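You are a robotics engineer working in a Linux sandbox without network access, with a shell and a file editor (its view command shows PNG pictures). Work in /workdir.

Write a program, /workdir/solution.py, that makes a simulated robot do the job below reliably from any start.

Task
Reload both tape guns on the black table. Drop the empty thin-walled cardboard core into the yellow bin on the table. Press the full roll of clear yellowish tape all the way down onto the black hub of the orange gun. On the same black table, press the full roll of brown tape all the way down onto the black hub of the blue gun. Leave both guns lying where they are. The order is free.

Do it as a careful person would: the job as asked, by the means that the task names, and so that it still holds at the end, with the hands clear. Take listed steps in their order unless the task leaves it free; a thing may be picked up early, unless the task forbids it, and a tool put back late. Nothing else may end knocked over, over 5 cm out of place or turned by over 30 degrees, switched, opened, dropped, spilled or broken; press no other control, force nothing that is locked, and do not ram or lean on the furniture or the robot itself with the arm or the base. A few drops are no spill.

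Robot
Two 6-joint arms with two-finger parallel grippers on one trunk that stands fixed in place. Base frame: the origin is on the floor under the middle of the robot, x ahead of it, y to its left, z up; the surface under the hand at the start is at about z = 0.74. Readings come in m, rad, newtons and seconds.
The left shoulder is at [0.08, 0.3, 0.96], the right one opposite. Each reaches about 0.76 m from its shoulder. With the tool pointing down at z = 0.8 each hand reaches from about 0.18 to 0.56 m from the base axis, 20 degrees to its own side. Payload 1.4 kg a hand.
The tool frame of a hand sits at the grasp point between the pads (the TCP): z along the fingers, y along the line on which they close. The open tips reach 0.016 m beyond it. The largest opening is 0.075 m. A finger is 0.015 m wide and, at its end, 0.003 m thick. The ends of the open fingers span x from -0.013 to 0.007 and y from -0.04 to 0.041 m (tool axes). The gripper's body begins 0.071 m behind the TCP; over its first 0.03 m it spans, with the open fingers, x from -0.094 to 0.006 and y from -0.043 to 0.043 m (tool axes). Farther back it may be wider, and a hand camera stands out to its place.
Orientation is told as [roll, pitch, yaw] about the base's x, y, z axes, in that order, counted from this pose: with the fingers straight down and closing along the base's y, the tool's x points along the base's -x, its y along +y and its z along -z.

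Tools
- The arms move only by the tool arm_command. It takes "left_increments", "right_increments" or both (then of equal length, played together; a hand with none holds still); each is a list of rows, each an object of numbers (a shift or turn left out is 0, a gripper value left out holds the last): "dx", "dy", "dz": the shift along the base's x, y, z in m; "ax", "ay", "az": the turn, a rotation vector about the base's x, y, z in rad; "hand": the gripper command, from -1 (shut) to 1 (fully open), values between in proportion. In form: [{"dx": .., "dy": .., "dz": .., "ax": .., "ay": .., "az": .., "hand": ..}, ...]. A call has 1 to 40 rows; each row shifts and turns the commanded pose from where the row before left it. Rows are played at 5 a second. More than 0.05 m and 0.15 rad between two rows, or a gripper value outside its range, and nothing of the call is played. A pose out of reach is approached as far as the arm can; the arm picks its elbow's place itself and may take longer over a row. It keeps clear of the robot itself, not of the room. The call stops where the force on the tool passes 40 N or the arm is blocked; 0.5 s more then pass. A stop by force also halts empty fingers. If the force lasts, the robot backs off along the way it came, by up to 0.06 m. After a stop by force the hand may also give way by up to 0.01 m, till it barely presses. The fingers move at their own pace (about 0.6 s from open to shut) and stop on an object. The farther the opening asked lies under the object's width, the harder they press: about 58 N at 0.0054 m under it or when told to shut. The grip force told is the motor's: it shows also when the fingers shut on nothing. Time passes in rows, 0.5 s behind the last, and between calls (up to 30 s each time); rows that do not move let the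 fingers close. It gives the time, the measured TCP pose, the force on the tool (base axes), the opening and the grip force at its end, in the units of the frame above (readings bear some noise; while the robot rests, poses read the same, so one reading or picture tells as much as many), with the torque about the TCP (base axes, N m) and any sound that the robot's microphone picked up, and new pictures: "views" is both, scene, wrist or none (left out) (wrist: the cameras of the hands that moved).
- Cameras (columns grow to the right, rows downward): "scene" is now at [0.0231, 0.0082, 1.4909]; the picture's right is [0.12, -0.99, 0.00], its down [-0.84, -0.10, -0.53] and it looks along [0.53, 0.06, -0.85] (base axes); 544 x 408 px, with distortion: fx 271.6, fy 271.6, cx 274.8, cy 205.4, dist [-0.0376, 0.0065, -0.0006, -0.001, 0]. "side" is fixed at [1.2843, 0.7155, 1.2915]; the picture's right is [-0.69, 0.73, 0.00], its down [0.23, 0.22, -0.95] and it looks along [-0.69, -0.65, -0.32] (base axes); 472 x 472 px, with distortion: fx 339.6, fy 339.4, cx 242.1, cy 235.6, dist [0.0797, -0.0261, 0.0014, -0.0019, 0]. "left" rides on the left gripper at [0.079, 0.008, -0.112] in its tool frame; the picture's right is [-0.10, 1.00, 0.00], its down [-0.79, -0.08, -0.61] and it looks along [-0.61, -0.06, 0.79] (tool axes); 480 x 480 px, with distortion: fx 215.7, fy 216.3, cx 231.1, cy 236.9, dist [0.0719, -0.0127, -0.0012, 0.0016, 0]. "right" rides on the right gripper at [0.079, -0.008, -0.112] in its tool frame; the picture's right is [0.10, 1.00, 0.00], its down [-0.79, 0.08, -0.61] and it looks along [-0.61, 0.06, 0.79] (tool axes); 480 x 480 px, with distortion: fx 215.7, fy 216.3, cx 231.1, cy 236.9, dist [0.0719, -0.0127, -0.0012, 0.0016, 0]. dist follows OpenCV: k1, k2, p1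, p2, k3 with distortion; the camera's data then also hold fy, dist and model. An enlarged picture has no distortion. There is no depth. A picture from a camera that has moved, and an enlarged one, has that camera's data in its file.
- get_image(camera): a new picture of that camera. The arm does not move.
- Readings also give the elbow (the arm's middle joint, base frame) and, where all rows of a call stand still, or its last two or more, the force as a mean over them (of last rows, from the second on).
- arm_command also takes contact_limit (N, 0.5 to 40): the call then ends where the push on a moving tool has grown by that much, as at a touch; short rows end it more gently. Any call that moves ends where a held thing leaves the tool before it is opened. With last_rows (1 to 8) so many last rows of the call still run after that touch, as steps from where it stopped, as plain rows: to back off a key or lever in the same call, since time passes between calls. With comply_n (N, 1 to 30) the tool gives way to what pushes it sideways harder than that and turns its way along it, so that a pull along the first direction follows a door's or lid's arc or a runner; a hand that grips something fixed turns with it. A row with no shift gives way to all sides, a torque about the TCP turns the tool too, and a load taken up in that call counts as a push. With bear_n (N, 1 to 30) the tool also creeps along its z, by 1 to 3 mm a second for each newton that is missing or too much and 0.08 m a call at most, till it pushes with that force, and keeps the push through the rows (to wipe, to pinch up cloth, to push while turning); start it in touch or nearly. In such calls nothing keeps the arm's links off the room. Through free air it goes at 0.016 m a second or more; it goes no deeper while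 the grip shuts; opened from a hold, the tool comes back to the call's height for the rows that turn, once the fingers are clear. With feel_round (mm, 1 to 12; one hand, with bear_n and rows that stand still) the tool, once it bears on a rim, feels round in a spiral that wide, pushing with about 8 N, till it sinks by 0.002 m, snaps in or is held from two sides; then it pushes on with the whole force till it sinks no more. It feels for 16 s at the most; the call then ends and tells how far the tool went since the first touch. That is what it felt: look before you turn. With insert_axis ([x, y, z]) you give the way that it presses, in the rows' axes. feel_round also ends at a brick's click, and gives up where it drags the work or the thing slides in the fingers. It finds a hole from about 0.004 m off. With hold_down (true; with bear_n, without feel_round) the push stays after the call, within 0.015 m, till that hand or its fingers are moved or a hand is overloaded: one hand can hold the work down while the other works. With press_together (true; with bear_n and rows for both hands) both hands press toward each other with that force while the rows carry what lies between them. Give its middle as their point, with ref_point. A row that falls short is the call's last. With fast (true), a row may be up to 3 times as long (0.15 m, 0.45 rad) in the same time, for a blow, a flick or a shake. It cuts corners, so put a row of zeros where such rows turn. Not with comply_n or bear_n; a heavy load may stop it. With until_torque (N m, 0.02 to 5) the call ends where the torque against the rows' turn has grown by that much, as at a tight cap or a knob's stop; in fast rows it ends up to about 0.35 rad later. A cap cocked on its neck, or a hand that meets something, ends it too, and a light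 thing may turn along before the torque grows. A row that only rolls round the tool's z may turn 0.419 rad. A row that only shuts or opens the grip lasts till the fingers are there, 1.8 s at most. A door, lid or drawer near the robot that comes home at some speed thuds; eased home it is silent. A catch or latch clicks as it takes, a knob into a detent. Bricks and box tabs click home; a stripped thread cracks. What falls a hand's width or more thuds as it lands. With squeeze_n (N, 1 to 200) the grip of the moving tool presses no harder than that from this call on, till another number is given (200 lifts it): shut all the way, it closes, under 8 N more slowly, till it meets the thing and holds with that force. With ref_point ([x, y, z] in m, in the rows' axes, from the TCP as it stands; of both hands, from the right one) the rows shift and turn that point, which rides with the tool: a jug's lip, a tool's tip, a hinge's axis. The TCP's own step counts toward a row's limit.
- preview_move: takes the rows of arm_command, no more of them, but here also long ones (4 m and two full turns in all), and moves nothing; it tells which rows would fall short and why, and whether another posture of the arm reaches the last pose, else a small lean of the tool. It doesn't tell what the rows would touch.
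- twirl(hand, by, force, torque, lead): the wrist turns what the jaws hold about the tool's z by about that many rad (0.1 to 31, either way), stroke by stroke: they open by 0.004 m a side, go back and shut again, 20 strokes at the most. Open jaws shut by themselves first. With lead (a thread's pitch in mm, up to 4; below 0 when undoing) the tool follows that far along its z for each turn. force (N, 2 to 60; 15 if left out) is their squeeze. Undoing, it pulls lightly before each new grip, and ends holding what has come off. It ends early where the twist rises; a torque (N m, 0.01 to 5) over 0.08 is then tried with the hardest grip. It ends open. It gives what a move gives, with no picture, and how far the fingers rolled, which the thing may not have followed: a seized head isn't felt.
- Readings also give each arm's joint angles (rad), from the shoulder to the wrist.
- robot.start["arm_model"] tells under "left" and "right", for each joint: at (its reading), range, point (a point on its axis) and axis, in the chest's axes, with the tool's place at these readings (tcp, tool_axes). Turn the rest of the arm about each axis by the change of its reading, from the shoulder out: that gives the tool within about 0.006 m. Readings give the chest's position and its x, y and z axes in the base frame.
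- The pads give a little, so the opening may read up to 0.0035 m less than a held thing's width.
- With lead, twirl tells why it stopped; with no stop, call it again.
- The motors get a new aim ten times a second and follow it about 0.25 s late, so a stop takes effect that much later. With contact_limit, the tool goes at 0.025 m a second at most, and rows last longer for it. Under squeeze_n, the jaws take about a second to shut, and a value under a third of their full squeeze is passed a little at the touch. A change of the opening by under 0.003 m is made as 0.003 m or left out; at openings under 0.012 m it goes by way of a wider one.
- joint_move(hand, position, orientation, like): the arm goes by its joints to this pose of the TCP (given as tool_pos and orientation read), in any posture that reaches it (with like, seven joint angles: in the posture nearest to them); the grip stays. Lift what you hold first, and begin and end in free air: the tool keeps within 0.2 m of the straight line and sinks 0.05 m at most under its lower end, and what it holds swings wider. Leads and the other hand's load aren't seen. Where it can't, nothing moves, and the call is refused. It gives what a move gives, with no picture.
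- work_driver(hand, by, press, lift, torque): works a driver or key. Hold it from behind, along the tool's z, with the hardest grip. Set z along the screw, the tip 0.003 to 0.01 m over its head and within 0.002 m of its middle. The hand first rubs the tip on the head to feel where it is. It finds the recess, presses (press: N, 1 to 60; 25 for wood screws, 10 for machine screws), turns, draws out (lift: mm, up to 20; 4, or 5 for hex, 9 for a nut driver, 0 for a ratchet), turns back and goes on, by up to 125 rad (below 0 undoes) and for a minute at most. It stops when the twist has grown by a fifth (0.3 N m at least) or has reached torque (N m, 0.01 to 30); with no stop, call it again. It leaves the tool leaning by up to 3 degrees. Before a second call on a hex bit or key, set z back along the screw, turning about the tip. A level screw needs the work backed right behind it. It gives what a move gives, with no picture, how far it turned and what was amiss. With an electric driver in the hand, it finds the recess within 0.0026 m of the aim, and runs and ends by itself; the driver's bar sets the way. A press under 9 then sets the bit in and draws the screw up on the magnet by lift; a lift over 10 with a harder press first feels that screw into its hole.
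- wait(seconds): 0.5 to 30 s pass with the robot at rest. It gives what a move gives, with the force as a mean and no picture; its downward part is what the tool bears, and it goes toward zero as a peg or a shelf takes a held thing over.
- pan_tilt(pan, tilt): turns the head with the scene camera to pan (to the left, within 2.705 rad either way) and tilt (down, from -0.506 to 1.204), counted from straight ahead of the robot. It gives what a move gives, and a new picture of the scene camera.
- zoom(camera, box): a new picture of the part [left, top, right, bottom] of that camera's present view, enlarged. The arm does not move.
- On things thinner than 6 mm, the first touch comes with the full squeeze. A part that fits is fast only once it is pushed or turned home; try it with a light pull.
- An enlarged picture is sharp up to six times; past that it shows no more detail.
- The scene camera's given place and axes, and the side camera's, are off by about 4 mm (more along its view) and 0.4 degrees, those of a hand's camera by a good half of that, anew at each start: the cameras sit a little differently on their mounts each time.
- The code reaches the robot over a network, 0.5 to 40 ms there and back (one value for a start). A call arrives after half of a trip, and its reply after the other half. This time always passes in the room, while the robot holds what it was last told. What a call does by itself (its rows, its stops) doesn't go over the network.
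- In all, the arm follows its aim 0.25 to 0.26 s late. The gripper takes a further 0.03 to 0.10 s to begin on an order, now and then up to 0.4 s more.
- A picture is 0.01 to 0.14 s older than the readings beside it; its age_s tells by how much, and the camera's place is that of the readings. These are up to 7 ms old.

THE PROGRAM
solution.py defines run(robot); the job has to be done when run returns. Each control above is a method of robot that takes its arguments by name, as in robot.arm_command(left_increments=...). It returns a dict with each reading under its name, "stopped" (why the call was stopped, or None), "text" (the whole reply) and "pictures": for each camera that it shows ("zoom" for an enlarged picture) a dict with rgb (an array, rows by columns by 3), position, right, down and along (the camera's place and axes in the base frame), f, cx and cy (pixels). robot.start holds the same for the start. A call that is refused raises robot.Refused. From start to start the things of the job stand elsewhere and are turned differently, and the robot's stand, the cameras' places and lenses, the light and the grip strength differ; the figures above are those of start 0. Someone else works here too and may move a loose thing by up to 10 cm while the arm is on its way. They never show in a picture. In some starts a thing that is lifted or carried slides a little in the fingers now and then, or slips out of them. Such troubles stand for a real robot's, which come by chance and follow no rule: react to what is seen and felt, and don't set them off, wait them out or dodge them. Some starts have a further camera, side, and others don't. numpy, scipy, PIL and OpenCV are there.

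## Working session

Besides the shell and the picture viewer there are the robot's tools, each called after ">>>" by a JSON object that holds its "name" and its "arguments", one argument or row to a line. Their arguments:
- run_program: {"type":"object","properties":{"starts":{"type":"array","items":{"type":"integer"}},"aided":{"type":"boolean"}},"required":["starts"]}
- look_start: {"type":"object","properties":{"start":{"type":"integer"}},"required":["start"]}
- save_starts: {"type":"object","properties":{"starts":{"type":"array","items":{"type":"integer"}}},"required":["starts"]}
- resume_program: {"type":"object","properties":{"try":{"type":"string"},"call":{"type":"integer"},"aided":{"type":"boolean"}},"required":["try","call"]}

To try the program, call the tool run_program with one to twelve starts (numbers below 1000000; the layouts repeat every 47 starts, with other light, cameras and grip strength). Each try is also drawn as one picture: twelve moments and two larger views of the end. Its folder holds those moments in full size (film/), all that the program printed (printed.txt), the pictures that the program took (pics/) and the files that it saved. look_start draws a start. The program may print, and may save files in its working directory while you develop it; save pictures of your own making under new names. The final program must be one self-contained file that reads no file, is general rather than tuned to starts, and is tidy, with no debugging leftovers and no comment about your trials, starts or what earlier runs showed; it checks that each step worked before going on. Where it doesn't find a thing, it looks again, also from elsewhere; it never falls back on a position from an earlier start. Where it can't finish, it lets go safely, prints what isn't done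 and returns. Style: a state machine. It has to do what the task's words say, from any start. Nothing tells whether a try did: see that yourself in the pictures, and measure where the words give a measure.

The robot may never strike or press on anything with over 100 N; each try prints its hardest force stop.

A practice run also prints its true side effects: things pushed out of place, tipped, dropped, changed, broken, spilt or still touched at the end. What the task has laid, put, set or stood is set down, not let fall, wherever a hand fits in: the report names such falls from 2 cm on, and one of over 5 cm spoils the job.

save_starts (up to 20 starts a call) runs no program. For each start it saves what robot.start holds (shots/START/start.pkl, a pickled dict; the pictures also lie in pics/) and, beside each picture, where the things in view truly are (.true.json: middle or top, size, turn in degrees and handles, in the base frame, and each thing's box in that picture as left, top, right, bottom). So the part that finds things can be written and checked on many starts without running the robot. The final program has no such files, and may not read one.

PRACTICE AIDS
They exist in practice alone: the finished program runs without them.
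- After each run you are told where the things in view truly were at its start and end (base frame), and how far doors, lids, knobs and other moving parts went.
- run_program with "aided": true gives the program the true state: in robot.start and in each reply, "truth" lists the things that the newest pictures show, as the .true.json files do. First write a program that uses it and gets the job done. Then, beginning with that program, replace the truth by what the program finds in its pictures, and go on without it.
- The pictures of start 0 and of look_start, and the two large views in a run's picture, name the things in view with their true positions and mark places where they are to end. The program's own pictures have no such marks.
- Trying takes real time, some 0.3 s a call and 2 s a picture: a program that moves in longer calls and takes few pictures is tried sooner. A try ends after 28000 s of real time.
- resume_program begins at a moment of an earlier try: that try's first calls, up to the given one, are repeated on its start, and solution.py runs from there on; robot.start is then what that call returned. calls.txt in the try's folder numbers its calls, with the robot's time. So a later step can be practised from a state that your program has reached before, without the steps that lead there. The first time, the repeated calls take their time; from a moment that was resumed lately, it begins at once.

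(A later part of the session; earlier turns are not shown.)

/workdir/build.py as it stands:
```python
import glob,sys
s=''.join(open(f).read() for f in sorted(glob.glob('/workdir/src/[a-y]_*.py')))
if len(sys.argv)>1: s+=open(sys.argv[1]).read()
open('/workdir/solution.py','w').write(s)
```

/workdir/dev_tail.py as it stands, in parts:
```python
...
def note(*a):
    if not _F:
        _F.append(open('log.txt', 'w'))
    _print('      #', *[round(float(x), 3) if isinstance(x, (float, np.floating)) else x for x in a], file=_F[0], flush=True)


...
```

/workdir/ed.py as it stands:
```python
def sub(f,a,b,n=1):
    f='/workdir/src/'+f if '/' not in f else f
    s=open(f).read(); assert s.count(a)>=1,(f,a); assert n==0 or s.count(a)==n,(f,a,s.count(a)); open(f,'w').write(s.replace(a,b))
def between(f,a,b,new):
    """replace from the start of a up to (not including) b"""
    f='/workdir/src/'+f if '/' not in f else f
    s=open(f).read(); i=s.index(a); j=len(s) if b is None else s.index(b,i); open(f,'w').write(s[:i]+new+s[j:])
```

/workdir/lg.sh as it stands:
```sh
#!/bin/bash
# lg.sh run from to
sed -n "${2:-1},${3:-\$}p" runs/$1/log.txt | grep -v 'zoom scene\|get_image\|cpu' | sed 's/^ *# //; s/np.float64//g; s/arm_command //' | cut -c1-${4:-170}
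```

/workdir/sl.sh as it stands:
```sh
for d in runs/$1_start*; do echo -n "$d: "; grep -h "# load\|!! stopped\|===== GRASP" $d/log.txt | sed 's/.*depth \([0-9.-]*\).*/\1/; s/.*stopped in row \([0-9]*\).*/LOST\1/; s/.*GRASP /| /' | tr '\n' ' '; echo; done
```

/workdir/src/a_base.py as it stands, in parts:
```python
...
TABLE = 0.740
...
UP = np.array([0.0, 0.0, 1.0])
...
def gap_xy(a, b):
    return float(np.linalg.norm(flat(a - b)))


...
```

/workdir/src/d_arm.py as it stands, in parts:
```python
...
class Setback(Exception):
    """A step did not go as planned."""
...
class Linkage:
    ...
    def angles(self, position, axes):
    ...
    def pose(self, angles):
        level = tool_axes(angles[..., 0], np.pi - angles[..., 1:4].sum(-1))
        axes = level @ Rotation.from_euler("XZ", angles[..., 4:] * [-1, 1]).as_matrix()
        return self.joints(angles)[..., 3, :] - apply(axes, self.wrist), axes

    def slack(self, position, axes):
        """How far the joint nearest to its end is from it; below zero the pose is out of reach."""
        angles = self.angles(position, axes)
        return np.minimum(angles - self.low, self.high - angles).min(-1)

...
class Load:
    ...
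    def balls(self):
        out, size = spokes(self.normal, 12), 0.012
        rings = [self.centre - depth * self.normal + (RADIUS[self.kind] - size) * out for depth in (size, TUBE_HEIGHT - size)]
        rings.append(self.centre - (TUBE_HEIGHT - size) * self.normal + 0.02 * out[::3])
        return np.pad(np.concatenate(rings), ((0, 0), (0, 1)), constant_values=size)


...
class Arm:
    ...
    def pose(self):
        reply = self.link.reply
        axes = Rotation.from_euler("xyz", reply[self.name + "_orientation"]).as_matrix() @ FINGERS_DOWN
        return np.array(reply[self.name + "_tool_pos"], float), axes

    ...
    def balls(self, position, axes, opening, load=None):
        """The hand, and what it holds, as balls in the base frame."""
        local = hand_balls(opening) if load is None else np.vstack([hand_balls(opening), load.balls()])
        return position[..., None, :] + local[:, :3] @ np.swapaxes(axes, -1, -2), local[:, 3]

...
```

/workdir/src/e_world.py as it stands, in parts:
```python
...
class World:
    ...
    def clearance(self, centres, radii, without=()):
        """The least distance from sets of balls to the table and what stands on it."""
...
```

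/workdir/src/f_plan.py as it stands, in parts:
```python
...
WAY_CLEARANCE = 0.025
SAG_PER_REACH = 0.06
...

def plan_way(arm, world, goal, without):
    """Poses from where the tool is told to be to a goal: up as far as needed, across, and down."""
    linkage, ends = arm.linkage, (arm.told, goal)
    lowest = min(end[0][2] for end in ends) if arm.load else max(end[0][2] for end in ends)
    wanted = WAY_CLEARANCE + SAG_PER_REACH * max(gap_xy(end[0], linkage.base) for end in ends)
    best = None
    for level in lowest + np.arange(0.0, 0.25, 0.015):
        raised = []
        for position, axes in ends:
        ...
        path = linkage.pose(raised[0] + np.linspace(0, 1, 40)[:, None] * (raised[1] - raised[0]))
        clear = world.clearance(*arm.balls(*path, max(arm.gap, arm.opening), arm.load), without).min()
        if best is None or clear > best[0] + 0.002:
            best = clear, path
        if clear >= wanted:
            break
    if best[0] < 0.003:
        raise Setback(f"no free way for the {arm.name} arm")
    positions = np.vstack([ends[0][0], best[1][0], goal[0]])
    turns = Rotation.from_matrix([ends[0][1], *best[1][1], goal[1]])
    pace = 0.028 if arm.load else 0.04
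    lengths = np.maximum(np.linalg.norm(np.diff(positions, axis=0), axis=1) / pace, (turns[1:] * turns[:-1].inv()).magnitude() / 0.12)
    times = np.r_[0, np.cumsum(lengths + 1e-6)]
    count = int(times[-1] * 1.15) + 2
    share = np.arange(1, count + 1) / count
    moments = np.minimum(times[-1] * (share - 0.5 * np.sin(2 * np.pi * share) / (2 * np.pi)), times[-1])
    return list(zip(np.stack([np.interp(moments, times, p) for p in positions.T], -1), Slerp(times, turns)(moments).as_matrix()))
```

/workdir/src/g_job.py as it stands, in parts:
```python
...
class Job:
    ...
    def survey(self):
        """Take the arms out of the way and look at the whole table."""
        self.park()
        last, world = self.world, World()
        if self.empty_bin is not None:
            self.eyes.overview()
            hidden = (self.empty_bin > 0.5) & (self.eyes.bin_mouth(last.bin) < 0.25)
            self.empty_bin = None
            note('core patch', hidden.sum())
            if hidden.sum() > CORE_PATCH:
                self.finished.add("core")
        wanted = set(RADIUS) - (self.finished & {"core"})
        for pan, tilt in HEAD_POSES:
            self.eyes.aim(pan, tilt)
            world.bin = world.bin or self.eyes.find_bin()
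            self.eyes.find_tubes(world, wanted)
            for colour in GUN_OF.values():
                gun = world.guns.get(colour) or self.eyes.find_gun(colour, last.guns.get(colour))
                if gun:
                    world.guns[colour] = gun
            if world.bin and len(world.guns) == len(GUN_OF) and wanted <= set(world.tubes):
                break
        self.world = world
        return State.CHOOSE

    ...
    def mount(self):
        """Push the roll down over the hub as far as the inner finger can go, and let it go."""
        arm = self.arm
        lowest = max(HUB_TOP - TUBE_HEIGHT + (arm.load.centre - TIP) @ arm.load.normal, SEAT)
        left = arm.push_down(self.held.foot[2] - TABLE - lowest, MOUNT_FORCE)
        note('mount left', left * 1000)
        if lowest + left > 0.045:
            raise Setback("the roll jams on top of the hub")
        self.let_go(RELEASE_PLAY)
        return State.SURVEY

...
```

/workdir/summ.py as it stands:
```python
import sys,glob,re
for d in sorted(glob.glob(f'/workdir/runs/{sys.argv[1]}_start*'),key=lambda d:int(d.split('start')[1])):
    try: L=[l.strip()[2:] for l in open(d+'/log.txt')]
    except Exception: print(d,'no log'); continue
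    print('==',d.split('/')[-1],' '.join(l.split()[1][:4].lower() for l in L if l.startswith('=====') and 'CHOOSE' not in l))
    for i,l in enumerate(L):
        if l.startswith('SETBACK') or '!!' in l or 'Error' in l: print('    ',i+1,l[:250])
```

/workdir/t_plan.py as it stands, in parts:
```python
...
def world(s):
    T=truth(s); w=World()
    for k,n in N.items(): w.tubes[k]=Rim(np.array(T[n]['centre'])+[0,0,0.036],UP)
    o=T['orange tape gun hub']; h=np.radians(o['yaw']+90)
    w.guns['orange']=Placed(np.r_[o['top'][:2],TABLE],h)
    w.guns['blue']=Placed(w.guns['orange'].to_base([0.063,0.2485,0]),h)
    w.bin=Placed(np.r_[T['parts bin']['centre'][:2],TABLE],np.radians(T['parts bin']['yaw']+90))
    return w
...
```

>>> {"name": "run_program", "arguments": {
  "starts": [4,14,9,10,12,13,15,16,17,18],
  "aided": true
}}

```text
start 4: the program ran to its end; ended at 209 s after 177 calls; force stops 0; side effects: none; picture: runs/014_start4/film.png
truly, at the start (base frame, m): empty tape core middle [0.315, -0.359, 0.776], turned -73.0 degrees; parts bin middle [0.795, -0.394, 0.802], turned 170.0 degrees; clear tape roll middle [0.621, -0.437, 0.776], turned -99.0 degrees; orange tape gun hub top [0.497, -0.128, 0.746], turned -90.0 degrees; brown tape stock roll middle [0.398, 0.29, 0.776], turned -11.0 degrees; blue tape gun hub top [0.56, 0.12, 0.747], turned -90.0 degrees; orange gun wiper middle [0.496, -0.246, 0.782], turned to 0.0 degrees (shut -20.0, open 50.0); orange gun roller middle [0.561, -0.226, 0.782], turned to -0.0 degrees (shut 0.0, open 360.0); orange gun brake knob middle [0.497, -0.128, 0.823], turned to 0.0 degrees (shut 0.0, open 180.0); orange gun hub middle [0.497, -0.129, 0.777], turned to -0.0 degrees (shut 0.0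, open 360.0); orange gun tape guide middle [0.588, -0.208, 0.786], turned to -0.2 degrees (shut 0.0, open 38.0); blue gun brake knob middle [0.56, 0.12, 0.823], turned to 0.0 degrees (shut 0.0, open 180.0); blue gun hub spring middle [0.578, 0.151, 0.778], slid to -0.0 (shut 0.0, open 0.004); orange gun hub spring middle [0.515, -0.097, 0.778], slid to -0.0 (shut 0.0, open 0.004); blue gun hub middle [0.56, 0.12, 0.777], turned to -0.1 degrees (shut 0.0, open 360.0); orange tape gun middle [0.587, -0.166, 0.782], turned -90.0 degrees
truly, at the end (base frame, m): empty tape core middle [0.827, -0.356, 0.78], turned -88.0 degrees; parts bin middle [0.795, -0.394, 0.802], turned 170.0 degrees; clear tape roll middle [0.498, -0.124, 0.782], turned -70.0 degrees; orange tape gun hub top [0.498, -0.124, 0.746], turned -92.0 degrees; brown tape stock roll middle [0.56, 0.119, 0.782], turned -29.0 degrees; blue tape gun hub top [0.56, 0.119, 0.746], turned -89.0 degrees
truly, parts that move: orange gun wiper turns from -20 (shut) to 50 (open) degrees: 0 at the start, 0 to 0 on the way, -0 at the end; orange gun roller turns from 0 (shut) to 360 (open) degrees: -0 at the start, -0 to -0 on the way, -0 at the end; orange gun brake knob turns from 0 (shut) to 180 (open) degrees: 0 at the start, 0 to 0 on the way, 0 at the end; orange gun hub turns from 0 (shut) to 360 (open) degrees: -0 at the start, -3.5 to 0.5 on the way, -3.5 at the end; orange gun tape guide turns from 0 (shut) to 38 (open) degrees: -0.2 at the start, -0.2 to -0.2 on the way, -0.2 at the end; blue gun brake knob turns from 0 (shut) to 180 (open) degrees: 0 at the start, 0 to 0 on the way, 0 at the end; blue gun hub spring slides from 0 (shut) to 4 (open) mm: -0 at the start, -0 to 2.1 on the way, 1.6 at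 the end; orange gun hub spring slides from 0 (shut) to 4 (open) mm: -0 at the start, -0 to 2.6 on the way, 2.2 at the end

start 14: the program ran to its end; ended at 225 s after 172 calls; force stops 0; side effects: none; picture: runs/014_start14/film.png
truly, at the start (base frame, m): empty tape core middle [0.223, -0.12, 0.776], turned 60.0 degrees; parts bin middle [0.588, -0.674, 0.802], turned -68.0 degrees; clear tape roll middle [0.234, -0.517, 0.776], turned 79.0 degrees; orange tape gun hub top [0.473, -0.23, 0.746], turned -135.0 degrees; brown tape stock roll middle [0.639, 0.024, 0.776], turned -10.0 degrees; blue tape gun hub top [0.693, -0.099, 0.747], turned -135.0 degrees; orange gun wiper middle [0.389, -0.313, 0.782], turned to 0.0 degrees (shut -20.0, open 50.0); orange gun brake knob middle [0.473, -0.23, 0.823], turned to 0.0 degrees (shut 0.0, open 180.0); orange gun roller middle [0.449, -0.344, 0.782], turned to -0.0 degrees (shut 0.0, open 360.0); orange gun tape guide middle [0.481, -0.351, 0.786], turned to -0.2 degrees (shut 0.0, open 38.0); orange gun hub middle [0.472, -0.23, 0.777], turned to -0.0 degrees (shut 0.0, open 360.0); orange gun hub spring middle [0.507, -0.221, 0.778], slid to -0.0 (shut 0.0, open 0.004); orange tape gun middle [0.51, -0.32, 0.782], turned -135.0 degrees; blue gun wiper middle [0.608, -0.182, 0.782], turned to -0.0 degrees (shut -20.0, open 50.0); blue gun roller middle [0.669, -0.214, 0.782], turned to 1.9 degrees (shut 0.0, open 360.0); blue gun tape guide middle [0.701, -0.22, 0.786], turned to -0.2 degrees (shut 0.0, open 38.0)
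truly, at the end (base frame, m): empty tape core middle [0.571, -0.673, 0.78], turned -62.0 degrees; parts bin middle [0.588, -0.674, 0.802], turned -69.0 degrees; clear tape roll middle [0.471, -0.233, 0.782], turned 104.0 degrees; orange tape gun hub top [0.471, -0.233, 0.746], turned -133.0 degrees; brown tape stock roll middle [0.69, -0.099, 0.782], turned 7.0 degrees; blue tape gun hub top [0.689, -0.099, 0.746], turned -134.0 degrees; orange gun wiper middle [0.389, -0.318, 0.782], turned to -0.0 degrees (shut -20.0, open 50.0)
truly, parts that move: orange gun wiper turns from -20 (shut) to 50 (open) degrees: 0 at the start, 0 to 0 on the way, -0 at the end; orange gun brake knob turns from 0 (shut) to 180 (open) degrees: 0 at the start, 0 to 0 on the way, 0 at the end; orange gun roller turns from 0 (shut) to 360 (open) degrees: -0 at the start, -0 to -0 on the way, -0 at the end; orange gun tape guide turns from 0 (shut) to 38 (open) degrees: -0.2 at the start, -0.2 to -0.2 on the way, -0.2 at the end; orange gun hub turns from 0 (shut) to 360 (open) degrees: -0 at the start, -3.1 to 0.2 on the way, -3.1 at the end; orange gun hub spring slides from 0 (shut) to 4 (open) mm: -0 at the start, -0 to 2.3 on the way, 1.6 at the end; blue gun wiper turns from -20 (shut) to 50 (open) degrees: -0 at the start, -0 to -0 on the way, 0 at the end; blue gun roller turns from 0 (shut) to 360 (open) degrees: 1.9 at the start, 1.8 to 1.9 on the way, 1.8 at the end

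start 9: the program ran to its end; ended at 201 s after 165 calls; force stops 0; side effects: none; picture: runs/014_start9/film.png
truly, at the start (base frame, m): empty tape core middle [0.327, -0.269, 0.776], turned -10.0 degrees; parts bin middle [0.714, -0.393, 0.802], turned -3.0 degrees; clear tape roll middle [0.531, -0.355, 0.776], turned -131.0 degrees; orange tape gun hub top [0.447, -0.128, 0.746], turned -90.0 degrees; brown tape stock roll middle [0.343, 0.319, 0.776], turned -104.0 degrees; blue tape gun hub top [0.51, 0.12, 0.747], turned -90.0 degrees; orange gun wiper middle [0.446, -0.246, 0.782], turned to 0.0 degrees (shut -20.0, open 50.0); orange gun roller middle [0.511, -0.226, 0.782], turned to -0.0 degrees (shut 0.0, open 360.0); first clear tape length middle [0.502, -0.405, 0.776], turned to -0.0 degrees (shut 0.0, open 140.0); orange gun brake knob middle [0.447, -0.128, 0.823], turned to 0.0 degrees (shut 0.0, open 180.0); orange gun tape guide middle [0.538, -0.208, 0.786], turned to -0.2 degrees (shut 0.0, open 38.0); second clear tape length middle [0.522, -0.412, 0.776], turned to -0.0 degrees (shut 0.0, open 140.0); orange gun hub middle [0.447, -0.129, 0.777], turned to -0.0 degrees (shut 0.0, open 360.0); third clear tape length middle [0.544, -0.411, 0.776], turned to 0.0 degrees (shut 0.0, open 140.0); blue gun brake knob middle [0.51, 0.12, 0.823], turned to 0.0 degrees (shut 0.0, open 180.0); fourth clear tape length middle [0.563, -0.403, 0.776], turned to 0.0 degrees (shut 0.0, open 140.0)
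truly, at the end (base frame, m): empty tape core middle [0.734, -0.39, 0.78], turned -58.0 degrees; parts bin middle [0.714, -0.393, 0.802], turned -3.0 degrees; clear tape roll middle [0.448, -0.125, 0.782], turned -148.0 degrees; orange tape gun hub top [0.447, -0.125, 0.746], turned -91.0 degrees; brown tape stock roll middle [0.509, 0.117, 0.782], turned -135.0 degrees; blue tape gun hub top [0.509, 0.116, 0.746], turned -88.0 degrees
truly, parts that move: orange gun wiper turns from -20 (shut) to 50 (open) degrees: 0 at the start, 0 to 0 on the way, 0 at the end; orange gun roller turns from 0 (shut) to 360 (open) degrees: -0 at the start, -0 to -0 on the way, -0 at the end; first clear tape length turns from 0 (shut) to 140 (open) degrees: -0 at the start, -0.1 to -0 on the way, 0 at the end; orange gun brake knob turns from 0 (shut) to 180 (open) degrees: 0 at the start, 0 to 0 on the way, 0 at the end; orange gun tape guide turns from 0 (shut) to 38 (open) degrees: -0.2 at the start, -0.2 to -0.2 on the way, -0.2 at the end; second clear tape length turns from 0 (shut) to 140 (open) degrees: -0 at the start, -0 to -0 on the way, -0 at the end; orange gun hub turns from 0 (shut) to 360 (open) degrees: -0 at the start, -11.1 to -0 on the way, -11.1 at the end; third clear tape length turns from 0 (shut) to 140 (open) degrees: 0 at the start, 0 to 0 on the way, 0 at the end

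start 10: the program ran to its end; ended at 238 s after 193 calls; force stops 0; side effects: none; picture: runs/014_start10/film.png
truly, at the start (base frame, m): empty tape core middle [0.269, -0.23, 0.776], turned -92.0 degrees; parts bin middle [0.805, -0.298, 0.802], turned 89.0 degrees; clear tape roll middle [0.451, -0.291, 0.776], turned -167.0 degrees; orange tape gun hub top [0.497, -0.028, 0.746], turned -90.0 degrees; brown tape stock roll middle [0.392, 0.417, 0.776], turned -133.0 degrees; blue tape gun hub top [0.56, 0.22, 0.747], turned -90.0 degrees; first clear tape length middle [0.398, -0.314, 0.776], turned to -0.0 degrees (shut 0.0, open 140.0); second clear tape length middle [0.411, -0.332, 0.776], turned to -0.0 degrees (shut 0.0, open 140.0); blue gun brake knob middle [0.56, 0.22, 0.823], turned to 0.0 degrees (shut 0.0, open 180.0); blue gun hub middle [0.56, 0.22, 0.777], turned to -0.1 degrees (shut 0.0, open 360.0); orange gun wiper middle [0.496, -0.146, 0.782], turned to 0.0 degrees (shut -20.0, open 50.0); blue gun hub spring middle [0.578, 0.251, 0.778], slid to -0.0 (shut 0.0, open 0.004); orange gun roller middle [0.561, -0.126, 0.782], turned to -0.0 degrees (shut 0.0, open 360.0); blue gun wiper middle [0.559, 0.102, 0.782], turned to -0.0 degrees (shut -20.0, open 50.0); orange gun tape guide middle [0.588, -0.108, 0.786], turned to -0.2 degrees (shut 0.0, open 38.0); orange gun brake knob middle [0.497, -0.028, 0.823], turned to 0.0 degrees (shut 0.0, open 180.0)
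truly, at the end (base frame, m): empty tape core middle [0.848, -0.3, 0.78], turned -153.0 degrees; parts bin middle [0.805, -0.298, 0.802], turned 89.0 degrees; clear tape roll middle [0.496, -0.029, 0.782], turned 173.0 degrees; orange tape gun hub top [0.495, -0.03, 0.746], turned -89.0 degrees; brown tape stock roll middle [0.56, 0.216, 0.782], turned -164.0 degrees; blue tape gun hub top [0.56, 0.216, 0.746], turned -88.0 degrees
truly, parts that move: first clear tape length turns from 0 (shut) to 140 (open) degrees: -0 at the start, -0.1 to -0 on the way, 0 at the end; second clear tape length turns from 0 (shut) to 140 (open) degrees: -0 at the start, -0.1 to -0 on the way, 0 at the end; blue gun brake knob turns from 0 (shut) to 180 (open) degrees: 0 at the start, 0 to 0 on the way, 0 at the end; blue gun hub turns from 0 (shut) to 360 (open) degrees: -0.1 at the start, -1 to -0.1 on the way, -1 at the end; orange gun wiper turns from -20 (shut) to 50 (open) degrees: 0 at the start, 0 to 0 on the way, 0 at the end; blue gun hub spring slides from 0 (shut) to 4 (open) mm: -0 at the start, -0 to 1.6 on the way, 1.2 at the end; orange gun roller turns from 0 (shut) to 360 (open) degrees: -0 at the start, -0 to -0 on the way, -0 at the end; blue gun wiper turns from -20 (shut) to 50 (open) degrees: -0 at the start, -0 to -0 on the way, 0 at the end

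start 12: the program ran to its end; ended at 243 s after 202 calls; force stops 0; side effects: none; picture: runs/014_start12/film.png
truly, at the start (base frame, m): empty tape core middle [0.266, -0.125, 0.776], turned 64.0 degrees; parts bin middle [0.717, -0.407, 0.802], turned -5.0 degrees; clear tape roll middle [0.459, -0.438, 0.776], turned -73.0 degrees; orange tape gun hub top [0.497, -0.128, 0.746], turned -90.0 degrees; brown tape stock roll middle [0.43, 0.325, 0.776], turned -16.0 degrees; blue tape gun hub top [0.56, 0.12, 0.747], turned -90.0 degrees; clear tape end middle [0.44, -0.384, 0.776], turned to 0.0 degrees (shut 0.0, open 140.0); eighth clear tape length middle [0.461, -0.381, 0.776], turned to 0.0 degrees (shut 0.0, open 140.0); orange gun wiper middle [0.496, -0.246, 0.782], turned to 0.0 degrees (shut -20.0, open 50.0); seventh clear tape length middle [0.482, -0.385, 0.776], turned to 0.0 degrees (shut 0.0, open 140.0); orange gun brake knob middle [0.497, -0.128, 0.823], turned to 0.0 degrees (shut 0.0, open 180.0); orange gun roller middle [0.561, -0.226, 0.782], turned to -0.0 degrees (shut 0.0, open 360.0); orange gun hub middle [0.497, -0.129, 0.777], turned to -0.0 degrees (shut 0.0, open 360.0); orange gun tape guide middle [0.588, -0.208, 0.786], turned to -0.2 degrees (shut 0.0, open 38.0); blue gun brake knob middle [0.56, 0.12, 0.823], turned to 0.0 degrees (shut 0.0, open 180.0); orange gun hub spring middle [0.515, -0.097, 0.778], slid to -0.0 (shut 0.0, open 0.004)
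truly, at the end (base frame, m): empty tape core middle [0.747, -0.371, 0.78], turned -8.0 degrees; parts bin middle [0.717, -0.407, 0.802], turned -5.0 degrees; clear tape roll middle [0.498, -0.123, 0.782], turned -82.0 degrees; orange tape gun hub top [0.498, -0.124, 0.746], turned -92.0 degrees; brown tape stock roll middle [0.562, 0.122, 0.782], turned -21.0 degrees; blue tape gun hub top [0.561, 0.121, 0.746], turned -91.0 degrees
truly, parts that move: clear tape end turns from 0 (shut) to 140 (open) degrees: 0 at the start, 0 to 0 on the way, 0 at the end; eighth clear tape length turns from 0 (shut) to 140 (open) degrees: 0 at the start, 0 to 0 on the way, 0 at the end; orange gun wiper turns from -20 (shut) to 50 (open) degrees: 0 at the start, 0 to 0 on the way, -0 at the end; seventh clear tape length turns from 0 (shut) to 140 (open) degrees: 0 at the start, 0 to 0 on the way, 0 at the end; orange gun brake knob turns from 0 (shut) to 180 (open) degrees: 0 at the start, 0 to 0 on the way, 0 at the end; orange gun roller turns from 0 (shut) to 360 (open) degrees: -0 at the start, -0 to -0 on the way, -0 at the end; orange gun hub turns from 0 (shut) to 360 (open) degrees: -0 at the start, -5.7 to 1.2 on the way, -5.7 at the end; orange gun tape guide turns from 0 (shut) to 38 (open) degrees: -0.2 at the start, -0.2 to -0.2 on the way, -0.2 at the end

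start 13: the program ran to its end; ended at 303 s after 245 calls; force stops 0; side effects: none; picture: runs/014_start13/film.png
truly, at the start (base frame, m): empty tape core middle [0.346, -0.118, 0.776], turned -82.0 degrees; parts bin middle [0.812, -0.329, 0.802], turned -129.0 degrees; clear tape roll middle [0.548, -0.307, 0.776], turned -81.0 degrees; orange tape gun hub top [0.497, -0.028, 0.746], turned -90.0 degrees; brown tape stock roll middle [0.339, 0.322, 0.776], turned -165.0 degrees; blue tape gun hub top [0.56, 0.22, 0.747], turned -90.0 degrees; blue gun brake knob middle [0.56, 0.22, 0.823], turned to 0.0 degrees (shut 0.0, open 180.0); blue gun hub middle [0.56, 0.22, 0.777], turned to -0.1 degrees (shut 0.0, open 360.0); orange gun wiper middle [0.496, -0.146, 0.782], turned to 0.0 degrees (shut -20.0, open 50.0); blue gun hub spring middle [0.578, 0.251, 0.778], slid to -0.0 (shut 0.0, open 0.004); orange gun roller middle [0.561, -0.126, 0.782], turned to -0.0 degrees (shut 0.0, open 360.0); blue gun wiper middle [0.559, 0.102, 0.782], turned to -0.0 degrees (shut -20.0, open 50.0); orange gun tape guide middle [0.588, -0.108, 0.786], turned to -0.2 degrees (shut 0.0, open 38.0); orange gun brake knob middle [0.497, -0.028, 0.823], turned to 0.0 degrees (shut 0.0, open 180.0); blue gun roller middle [0.624, 0.122, 0.782], turned to 1.9 degrees (shut 0.0, open 360.0); blue tape gun middle [0.65, 0.182, 0.782], turned -90.0 degrees
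truly, at the end (base frame, m): empty tape core middle [0.827, -0.308, 0.78], turned -99.0 degrees; parts bin middle [0.812, -0.329, 0.802], turned -129.0 degrees; clear tape roll middle [0.496, -0.024, 0.782], turned -21.0 degrees; orange tape gun hub top [0.496, -0.025, 0.746], turned -92.0 degrees; brown tape stock roll middle [0.56, 0.217, 0.782], turned -149.0 degrees; blue tape gun hub top [0.56, 0.216, 0.746], turned -88.0 degrees
truly, parts that move: blue gun brake knob turns from 0 (shut) to 180 (open) degrees: 0 at the start, 0 to 0 on the way, 0 at the end; blue gun hub turns from 0 (shut) to 360 (open) degrees: -0.1 at the start, -0.6 to 1.2 on the way, -0.6 at the end; orange gun wiper turns from -20 (shut) to 50 (open) degrees: 0 at the start, 0 to 0 on the way, 0 at the end; blue gun hub spring slides from 0 (shut) to 4 (open) mm: -0 at the start, -0 to 1.8 on the way, 1.6 at the end; orange gun roller turns from 0 (shut) to 360 (open) degrees: -0 at the start, -0 to -0 on the way, -0 at the end; blue gun wiper turns from -20 (shut) to 50 (open) degrees: -0 at the start, -0 to -0 on the way, 0 at the end; orange gun tape guide turns from 0 (shut) to 38 (open) degrees: -0.2 at the start, -0.2 to -0.2 on the way, -0.2 at the end; orange gun brake knob turns from 0 (shut) to 180 (open) degrees: 0 at the start, 0 to 0 on the way, 0 at the end

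start 15: the program ran to its end; ended at 216 s after 175 calls; force stops 0; side effects: none; picture: runs/014_start15/film.png
truly, at the start (base frame, m): empty tape core middle [0.249, -0.138, 0.776], turned 53.0 degrees; parts bin middle [0.809, -0.284, 0.802], turned -104.0 degrees; clear tape roll middle [0.537, -0.245, 0.776], turned -81.0 degrees; orange tape gun hub top [0.497, -0.028, 0.746], turned -90.0 degrees; brown tape stock roll middle [0.391, 0.339, 0.776], turned -167.0 degrees; blue tape gun hub top [0.56, 0.22, 0.747], turned -90.0 degrees; blue gun brake knob middle [0.56, 0.22, 0.823], turned to 0.0 degrees (shut 0.0, open 180.0); blue gun hub middle [0.56, 0.22, 0.777], turned to -0.1 degrees (shut 0.0, open 360.0); orange gun wiper middle [0.496, -0.146, 0.782], turned to 0.0 degrees (shut -20.0, open 50.0); blue gun hub spring middle [0.578, 0.251, 0.778], slid to -0.0 (shut 0.0, open 0.004); orange gun roller middle [0.561, -0.126, 0.782], turned to -0.0 degrees (shut 0.0, open 360.0); blue gun wiper middle [0.559, 0.102, 0.782], turned to -0.0 degrees (shut -20.0, open 50.0); orange gun tape guide middle [0.588, -0.108, 0.786], turned to -0.2 degrees (shut 0.0, open 38.0); orange gun brake knob middle [0.497, -0.028, 0.823], turned to 0.0 degrees (shut 0.0, open 180.0); blue gun roller middle [0.624, 0.122, 0.782], turned to 1.9 degrees (shut 0.0, open 360.0); blue tape gun middle [0.65, 0.182, 0.782], turned -90.0 degrees
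truly, at the end (base frame, m): empty tape core middle [0.82, -0.285, 0.78], turned -22.0 degrees; parts bin middle [0.809, -0.284, 0.802], turned -104.0 degrees; clear tape roll middle [0.498, -0.024, 0.782], turned -94.0 degrees; brown tape stock roll middle [0.56, 0.216, 0.782], turned -178.0 degrees
truly, parts that move: blue gun brake knob turns from 0 (shut) to 180 (open) degrees: 0 at the start, 0 to 0 on the way, 0 at the end; blue gun hub turns from 0 (shut) to 360 (open) degrees: -0.1 at the start, -1.4 to -0 on the way, -0 at the end; orange gun wiper turns from -20 (shut) to 50 (open) degrees: 0 at the start, 0 to 0 on the way, -0 at the end; blue gun hub spring slides from 0 (shut) to 4 (open) mm: -0 at the start, -0 to 2 on the way, 1.6 at the end; orange gun roller turns from 0 (shut) to 360 (open) degrees: -0 at the start, -0 to -0 on the way, -0 at the end; blue gun wiper turns from -20 (shut) to 50 (open) degrees: -0 at the start, -0 to -0 on the way, -0 at the end; orange gun tape guide turns from 0 (shut) to 38 (open) degrees: -0.2 at the start, -0.2 to -0.2 on the way, -0.2 at the end; orange gun brake knob turns from 0 (shut) to 180 (open) degrees: 0 at the start, 0 to 0 on the way, 0 at the end

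start 16: the program ran to its end; ended at 212 s after 175 calls; force stops 0; side effects: none; picture: runs/014_start16/film.png
truly, at the start (base frame, m): empty tape core middle [0.252, -0.164, 0.776], turned -144.0 degrees; parts bin middle [0.736, -0.426, 0.802], turned -71.0 degrees; clear tape roll middle [0.45, -0.379, 0.776], turned -90.0 degrees; orange tape gun hub top [0.447, -0.178, 0.746], turned -90.0 degrees; brown tape stock roll middle [0.449, 0.332, 0.776], turned -148.0 degrees; blue tape gun hub top [0.51, 0.07, 0.747], turned -90.0 degrees; orange gun wiper middle [0.446, -0.296, 0.782], turned to 0.0 degrees (shut -20.0, open 50.0); orange gun brake knob middle [0.447, -0.178, 0.823], turned to 0.0 degrees (shut 0.0, open 180.0); orange gun roller middle [0.511, -0.276, 0.782], turned to -0.0 degrees (shut 0.0, open 360.0); orange gun hub middle [0.447, -0.179, 0.777], turned to -0.0 degrees (shut 0.0, open 360.0); orange gun tape guide middle [0.538, -0.258, 0.786], turned to -0.2 degrees (shut 0.0, open 38.0); orange gun hub spring middle [0.465, -0.147, 0.778], slid to -0.0 (shut 0.0, open 0.004); orange tape gun middle [0.537, -0.216, 0.782], turned -90.0 degrees; blue gun hub spring middle [0.528, 0.101, 0.778], slid to -0.0 (shut 0.0, open 0.004); blue gun brake knob middle [0.51, 0.07, 0.823], turned to 0.0 degrees (shut 0.0, open 180.0); blue gun hub middle [0.51, 0.07, 0.777], turned to -0.1 degrees (shut 0.0, open 360.0)
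truly, at the end (base frame, m): empty tape core middle [0.715, -0.429, 0.78], turned 137.0 degrees; parts bin middle [0.736, -0.426, 0.802], turned -71.0 degrees; clear tape roll middle [0.449, -0.172, 0.782], turned -85.0 degrees; orange tape gun hub top [0.448, -0.173, 0.746], turned -92.0 degrees; brown tape stock roll middle [0.509, 0.065, 0.782], turned -177.0 degrees; blue tape gun hub top [0.509, 0.065, 0.746], turned -88.0 degrees; orange gun wiper middle [0.442, -0.291, 0.782], turned to -0.0 degrees (shut -20.0, open 50.0)
truly, parts that move: orange gun wiper turns from -20 (shut) to 50 (open) degrees: 0 at the start, 0 to 0 on the way, -0 at the end; orange gun brake knob turns from 0 (shut) to 180 (open) degrees: 0 at the start, 0 to 0 on the way, 0 at the end; orange gun roller turns from 0 (shut) to 360 (open) degrees: -0 at the start, -0 to -0 on the way, -0 at the end; orange gun hub turns from 0 (shut) to 360 (open) degrees: -0 at the start, -7.5 to -0 on the way, -7.5 at the end; orange gun tape guide turns from 0 (shut) to 38 (open) degrees: -0.2 at the start, -0.2 to -0.2 on the way, -0.2 at the end; orange gun hub spring slides from 0 (shut) to 4 (open) mm: -0 at the start, -0 to 1.9 on the way, 1.6 at the end; blue gun hub spring slides from 0 (shut) to 4 (open) mm: -0 at the start, -0 to 2.7 on the way, 2.1 at the end; blue gun brake knob turns from 0 (shut) to 180 (open) degrees: 0 at the start, 0 to 0 on the way, 0 at the end

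start 17: the program ran to its end; ended at 227 s after 187 calls; force stops 0; side effects: none; picture: runs/014_start17/film.png
truly, at the start (base frame, m): empty tape core middle [0.325, -0.205, 0.776], turned -138.0 degrees; parts bin middle [0.814, -0.287, 0.802], turned 43.0 degrees; clear tape roll middle [0.544, -0.327, 0.776], turned -91.0 degrees; orange tape gun hub top [0.447, -0.078, 0.746], turned -90.0 degrees; brown tape stock roll middle [0.297, 0.349, 0.776], turned -26.0 degrees; blue tape gun hub top [0.51, 0.17, 0.747], turned -90.0 degrees; orange gun wiper middle [0.446, -0.196, 0.782], turned to 0.0 degrees (shut -20.0, open 50.0); blue gun brake knob middle [0.51, 0.17, 0.823], turned to 0.0 degrees (shut 0.0, open 180.0); blue gun hub spring middle [0.528, 0.201, 0.778], slid to -0.0 (shut 0.0, open 0.004); orange gun roller middle [0.511, -0.176, 0.782], turned to -0.0 degrees (shut 0.0, open 360.0); eighth clear tape length middle [0.564, -0.273, 0.776], turned to 0.0 degrees (shut 0.0, open 140.0); blue gun hub middle [0.51, 0.17, 0.777], turned to -0.1 degrees (shut 0.0, open 360.0); orange gun tape guide middle [0.538, -0.158, 0.786], turned to -0.2 degrees (shut 0.0, open 38.0); orange gun brake knob middle [0.447, -0.078, 0.823], turned to 0.0 degrees (shut 0.0, open 180.0); orange gun hub middle [0.447, -0.079, 0.777], turned to -0.0 degrees (shut 0.0, open 360.0); orange gun hub spring middle [0.465, -0.047, 0.778], slid to -0.0 (shut 0.0, open 0.004)
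truly, at the end (base frame, m): empty tape core middle [0.823, -0.267, 0.78], turned 148.0 degrees; parts bin middle [0.814, -0.287, 0.802], turned 43.0 degrees; clear tape roll middle [0.449, -0.074, 0.782], turned -93.0 degrees; orange tape gun hub top [0.448, -0.075, 0.746], turned -91.0 degrees; brown tape stock roll middle [0.51, 0.168, 0.782], turned -9.0 degrees; blue tape gun hub top [0.509, 0.167, 0.746], turned -89.0 degrees
truly, parts that move: orange gun wiper turns from -20 (shut) to 50 (open) degrees: 0 at the start, 0 to 0 on the way, -0 at the end; blue gun brake knob turns from 0 (shut) to 180 (open) degrees: 0 at the start, 0 to 0 on the way, 0 at the end; blue gun hub spring slides from 0 (shut) to 4 (open) mm: -0 at the start, -0 to 1.6 on the way, 1.2 at the end; orange gun roller turns from 0 (shut) to 360 (open) degrees: -0 at the start, -0 to -0 on the way, -0 at the end; eighth clear tape length turns from 0 (shut) to 140 (open) degrees: 0 at the start, 0 to 0 on the way, 0 at the end; blue gun hub turns from 0 (shut) to 360 (open) degrees: -0.1 at the start, -0.1 to 4.6 on the way, 4.6 at the end; orange gun tape guide turns from 0 (shut) to 38 (open) degrees: -0.2 at the start, -0.2 to -0.2 on the way, -0.2 at the end; orange gun brake knob turns from 0 (shut) to 180 (open) degrees: 0 at the start, 0 to 0 on the way, 0 at the end

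start 18: the program ran to its end; ended at 206 s after 172 calls; force stops 0; side effects: none; picture: runs/014_start18/film.png
truly, at the start (base frame, m): empty tape core middle [0.295, -0.296, 0.776], turned -129.0 degrees; parts bin middle [0.751, -0.482, 0.802], turned 165.0 degrees; clear tape roll middle [0.498, -0.492, 0.776], turned 5.0 degrees; orange tape gun hub top [0.497, -0.128, 0.746], turned -90.0 degrees; brown tape stock roll middle [0.355, 0.187, 0.776], turned 177.0 degrees; blue tape gun hub top [0.56, 0.12, 0.747], turned -90.0 degrees; orange gun wiper middle [0.496, -0.246, 0.782], turned to 0.0 degrees (shut -20.0, open 50.0); sixth clear tape length middle [0.466, -0.444, 0.776], turned to 0.0 degrees (shut 0.0, open 140.0); fifth clear tape length middle [0.486, -0.436, 0.776], turned to -0.0 degrees (shut 0.0, open 140.0); seventh clear tape length middle [0.451, -0.459, 0.776], turned to 0.0 degrees (shut 0.0, open 140.0); fourth clear tape length middle [0.507, -0.435, 0.776], turned to 0.0 degrees (shut 0.0, open 140.0); orange gun roller middle [0.561, -0.226, 0.782], turned to -0.0 degrees (shut 0.0, open 360.0); orange gun brake knob middle [0.497, -0.128, 0.823], turned to 0.0 degrees (shut 0.0, open 180.0); eighth clear tape length middle [0.442, -0.479, 0.776], turned to 0.0 degrees (shut 0.0, open 140.0); third clear tape length middle [0.527, -0.443, 0.776], turned to 0.0 degrees (shut 0.0, open 140.0); orange gun hub middle [0.497, -0.129, 0.777], turned to -0.0 degrees (shut 0.0, open 360.0)
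truly, at the end (base frame, m): empty tape core middle [0.79, -0.436, 0.78], turned -178.0 degrees; parts bin middle [0.751, -0.482, 0.802], turned 165.0 degrees; clear tape roll middle [0.5, -0.123, 0.782], turned 24.0 degrees; brown tape stock roll middle [0.559, 0.115, 0.782], turned -175.0 degrees; blue tape gun hub top [0.558, 0.115, 0.746], turned -88.0 degrees
truly, parts that move: orange gun wiper turns from -20 (shut) to 50 (open) degrees: 0 at the start, 0 to 0 on the way, 0 at the end; sixth clear tape length turns from 0 (shut) to 140 (open) degrees: 0 at the start, 0 to 0 on the way, 0 at the end; fifth clear tape length turns from 0 (shut) to 140 (open) degrees: -0 at the start, -0 to -0 on the way, 0 at the end; seventh clear tape length turns from 0 (shut) to 140 (open) degrees: 0 at the start, 0 to 0 on the way, 0 at the end; fourth clear tape length turns from 0 (shut) to 140 (open) degrees: 0 at the start, 0 to 0 on the way, 0 at the end; orange gun roller turns from 0 (shut) to 360 (open) degrees: -0 at the start, -0 to -0 on the way, -0 at the end; orange gun brake knob turns from 0 (shut) to 180 (open) degrees: 0 at the start, 0 to 0 on the way, 0 at the end; eighth clear tape length turns from 0 (shut) to 140 (open) degrees: 0 at the start, 0 to 0 on the way, 0 at the end
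```

```bash
cd /workdir; python3 summ.py 014; sh sl.sh 014; grep -h "mount left\|pressed\|core patch" runs/014_*/log.txt | sed 's/^ *# //' | sort | awk '{printf "%s; ",$0}' | sed 's/mount left //g; s/core patch //g; s/pressed //g'
cp -r src src_v3
```

```text
== 014_start4 surv appr gras drop surv appr gras alig moun surv pres surv appr gras alig moun surv pres surv
== 014_start9 surv appr gras drop surv appr gras alig moun surv pres surv appr gras alig moun surv pres surv
== 014_start10 surv appr gras drop surv appr gras alig moun surv pres surv appr reco surv appr gras alig moun surv pres surv
     211 SETBACK the brown tube isn't where it was
== 014_start12 surv appr gras drop surv appr gras reco surv appr gras alig moun surv pres surv appr gras alig moun surv pres surv
     97 52 arm_command r n5 t70.5 pos[0.4386, -0.49, 0.8656] gap 0.0000 F[0.5, -0.9, -1.8] !! stopped in row 5 (right hand): the held thing left the tool; the commanded pose is now the measured one []
     99 SETBACK the right arm stopped: stopped in row 5 (right hand): the held thing left the tool; the commanded pose is now the measured one
== 014_start13 surv appr gras drop surv appr gras reco surv appr gras alig moun surv pres surv appr gras reco surv appr gras alig reco surv appr gras alig moun surv pres surv
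     98 54 arm_command r n5 t68.2 pos[0.5412, -0.3529, 0.8497] gap 0.0000 F[-0.7, 0.1, -3.1] !! stopped in row 4 (right hand): the held thing left the tool; the commanded pose is now the measured one []
     100 SETBACK the right arm stopped: stopped in row 4 (right hand): the held thing left the tool; the commanded pose is now the measured one
     264 145 arm_command l n4 t177.1 pos[0.3353, 0.3728, 0.8564] gap 0.0000 F[-0.2, 0.0, -0.4] !! stopped in row 4 (left hand): the held thing left the tool; the commanded pose is now the measured one []
     266 SETBACK the left arm stopped: stopped in row 4 (left hand): the held thing left the tool; the commanded pose is now the measured one
     314 170 arm_command l n18 t211.9 pos[0.4178, 0.3609, 0.9894] gap 0.0000 F[0.0, 0.5, 0.0] !! stopped in row 9 (left hand): the held thing left the tool; the commanded pose is now the measured one []
     316 SETBACK the left arm stopped: stopped in row 9 (left hand): the held thing left the tool; the commanded pose is now the measured one
== 014_start14 surv appr gras drop surv appr gras alig moun surv pres surv appr gras alig moun surv pres surv
== 014_start15 surv appr gras drop surv appr gras alig moun surv pres surv appr gras alig moun surv pres surv
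== 014_start16 surv appr gras drop surv appr gras alig moun surv pres surv appr gras alig moun surv pres surv
== 014_start17 surv appr reco surv appr gras drop surv appr gras alig moun surv pres surv appr gras alig moun surv pres surv
     26 SETBACK the core tube isn't where it was
== 014_start18 surv appr gras drop surv appr gras alig moun surv pres surv appr gras alig moun surv pres surv
runs/014_start10: | core 22.113 22.825 | clear 24.347 24.498 | brown 24.356 24.47 
runs/014_start12: | core 21.332 | clear LOST5 | clear 24.34 23.889 | brown 5.559 5.928 
runs/014_start13: | core 21.178 20.74 | clear LOST4 | clear 25.065 19.508 | brown LOST4 | brown 25.153 LOST9 | brown 25.711 24.367 
runs/014_start14: | core 21.843 22.289 | clear 23.674 23.683 | brown 
runs/014_start15: | core 21.784 19.976 | clear 25.312 25.114 | brown 22.093 21.728 
runs/014_start16: | core 19.436 19.036 | clear 23.937 23.737 | brown 24.61 24.772 
runs/014_start17: | core 21.421 20.298 | clear 25.371 25.411 | brown 24.239 23.213 
runs/014_start18: | core 20.993 21.242 | clear 25.345 25.358 | brown 25.026 24.948 
runs/014_start4: | core 21.859 22.285 | clear 15.956 16.353 | brown 24.795 24.473 
runs/014_start9: | core 21.297 | clear 24.253 24.217 | brown 24.025 24.297 
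0; 2907; 4296; 4413; 4635; 4771; 5296; 5547; 5671; 5986; 6141; -0.013; -0.093; -0.13; -0.525; -0.677; -0.913; -0.94; -1.229; -1.668; -2.038; 0.078; 0.102; 0.553; 1.123; 1.33; 1.539; 2.13; 2.434; 2.558; 2.677; 14.3 [3.  0.8 0.1]; 14.5 [ 1.7 -1.1  0.2]; 14.5 [-0.  -0.7 -2.3]; 14.6 [ 3.9  4.2 -1.4]; 15.0 [ 3.2 -0.3 -5. ]; 15.1 [ 2.9  1.6 -3.7]; 15.1 [1.3 1.2 0.3]; 15.2 [2.1 2.  0.6]; 15.6 [-0.5 -0.1 -2. ]; 15.7 [4.8 4.9 1. ]; 15.8 [ 3.7 -1.5 -3.1]; 16.0 [ 0.6 -1.  -5.6]; 16.0 [ 2.5 -0.3 -1.4]; 16.2 [ 0.4  1.3 -2.4]; 16.3 [ 3.1  1.4 -3.5]; 16.5 [ 1.6  0.6 -1.5]; 17.3 [-0.1 -1.7 -1.5]; 18.0 [ 5.3  3.  -4.5]; 18.5 [2.2 1.7 1.8]; 7.5 [ 8.7  2.  -6.7]; 
```

```bash
cd /workdir; ./lg.sh 014_start13 300 318 150; grep -l "core patch 0" runs/014_*/log.txt; d=$(dirname $(grep -l "core patch 0" runs/014_*/log.txt)); ./lg.sh ${d#runs/} 38 72 220; ls $d/pics | grep png | head -24 | tr '\n' ' '
```

```text
===== GRASP brown
165 l n4 t201.1 pos[0.3254, 0.3804, 0.8018] gap 0.0192 F[-0.3, -0.9, 2.0]
   TRUE brown [0.344, 0.333, 0.777] t1 yNone
166 l n2 t202.0 pos[0.3184, 0.3785, 0.8028] gap 0.0192 F[0.9, 0.2, -4.6]
   TRUE brown [0.336, 0.332, 0.777] t1 yNone
167 l n3 t203.1 pos[0.3171, 0.3798, 0.818] gap 0.0192 F[0.2, 0.2, -5.9]
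   TRUE brown [0.334, 0.333, 0.792] t1 yNone
168 l n4 t204.4 pos[0.3257, 0.3814, 0.8506] gap 0.0192 F[0.0, 1.1, -5.8]
   TRUE brown [0.343, 0.335, 0.824] t0 yNone
load [-12.1 -44.6  -5.1] [-19.7   1.6 -53.8] depth 25.153 0.547
===== ALIGN brown
170 l n18 t211.9 pos[0.4178, 0.3609, 0.9894] gap 0.0000 F[0.0, 0.5, 0.0] !! stopped in row 9 (left hand): the held thing left the tool; the commanded 
   TRUE brown [0.346, 0.459, 0.776] t0 yNone
SETBACK the left arm stopped: stopped in row 9 (left hand): the held thing left the tool; the commanded pose is now the measured one
PRINT align: the left arm stopped: stopped in row 9 (left hand): the held thing left the tool; the commanded pose is now the measured one
===== RECOVER brown
runs/014_start17/log.txt
core patch 0
22 pan_tilt {'pan': 0.0, 'tilt': 0.95}
world {'core': ([238.6, -178.7, 812.1], (0.1)), 'clear': ([549.7, -322.8, 811.6], (0.1)), 'brown': ([299.9, 351.6, 811.4], (0.2))} {'orange': [452.0, -75.0], 'blue': [514.0, 174.0]} ([0.826, -0.283], 134)
===== CHOOSE core
28 pan_tilt {'pan': -0.3301050874231269, 'tilt': 0.95}
errand core right pitch 35 side 1 yaw 70 cost 3.854 bin None
===== APPROACH core
30 r n33 t45.1 pos[0.2738, -0.1941, 0.8848] gap 0.0292 F[0.9, 1.2, 2.4]
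bias [-3.8  1.  -1.8] [-0.   0.3  0. ] 1.0
32 r n5 t46.9 pos[0.27, -0.1946, 0.8467] gap 0.0292 F[-0.4, 0.4, 1.8]
bias [-0.5  0.1 -0.2] [0.1 0.3 0. ] 1.0
34 r n5 t48.5 pos[0.2698, -0.1947, 0.8061] gap 0.0292 F[-0.3, 0.6, 1.3]
bias [-0.5  0.3  0.2] [-0.1  0.3  0. ] 0.811
miss [-0.2  0.8 -0. ] [ 1.5 -0.5 -2.7 11.6  5.  11.3]
===== GRASP core
36 r n4 t50.2 pos[0.2694, -0.1954, 0.8057] gap 0.0048 F[0.0, 0.1, 1.8]
   TRUE core [0.233, -0.18, 0.777] t1 yNone
37 r n2 t51.1 pos[0.2652, -0.1956, 0.811] gap 0.0048 F[-2.6, 0.7, -2.3]
   TRUE core [0.228, -0.181, 0.783] t2 yNone
38 r n3 t52.2 pos[0.2703, -0.1964, 0.8247] gap 0.0048 F[0.3, 1.3, -2.7]
   TRUE core [0.233, -0.181, 0.796] t1 yNone
39 r n4 t53.6 pos[0.2701, -0.1958, 0.8547] gap 0.0044 F[0.6, -1.2, -2.9]
   TRUE core [0.235, -0.178, 0.825] t5 yNone
000_left.png 000_right.png 000_scene.png 000_side.png 004_scene.png 005_zoom.png 006_zoom.png 007_zoom.png 008_zoom.png 009_zoom.png 010_scene.png 011_zoom.png 014_right.png 016_right.png 024_scene.png 025_zoom.png 026_scene.png 027_zoom.png 028_zoom.png 029_zoom.png 030_zoom.png 031_zoom.png 032_scene.png 033_zoom.png 
```

```bash
cd /workdir; cat > /tmp/e.py <<'EOF'
import sys; sys.path.insert(0,'/workdir')
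from ed import *
between('f_plan.py','def plan_way(','    positions = np.vstack([ends[0][0]','''def ladder(linkage, position, axes, floor):
    """The arm's angles at steps straight above a pose, from a floor up, as far as it reaches well."""
    steps = position + np.multiply.outer(np.arange(0.0, 0.25, 0.015), UP)
    axes = np.repeat(axes[None], len(steps), 0)
    top = max(np.minimum.accumulate(linkage.slack(steps, axes) > 0.15).sum(), 1)
    return linkage.angles(steps, axes)[min((steps[:, 2] < floor).sum(), top - 1):top]


def plan_way(arm, world, goal, without):
    """Poses from where the tool is told to be to a goal: up as far as needed, across, and down."""
    linkage, ends = arm.linkage, (arm.told, goal)
    wanted = WAY_CLEARANCE + SAG_PER_REACH * max(gap_xy(end[0], linkage.base) for end in ends)
    floor = TABLE if arm.load else max(end[0][2] for end in ends)
    here, there = (ladder(linkage, *end, floor) for end in ends)
    best = None
    for i, j in sorted(np.ndindex(len(here), len(there)), key=lambda steps: 3 * steps[0] + 2 * steps[1]):
        path = linkage.pose(here[i] + np.linspace(0, 1, 40)[:, None] * (there[j] - here[i]))
        clear = world.clearance(*arm.balls(*path, max(arm.gap, arm.opening), arm.load), without).min()
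        if best is None or clear > best[0] + 0.002:
            best = clear, path
        if clear >= wanted:
            break
    if best[0] < 0.003:
        raise Setback(f"no free way for the {arm.name} arm")
    note('way', best[0] * 1000, 'z', ends[0][0][2], best[1][0][0, 2], best[1][0][:, 2].max(), best[1][0][-1, 2], goal[0][2])
''')
EOF
python3 /tmp/e.py; python3 build.py dev_tail.py
```

```text
(no output)
```

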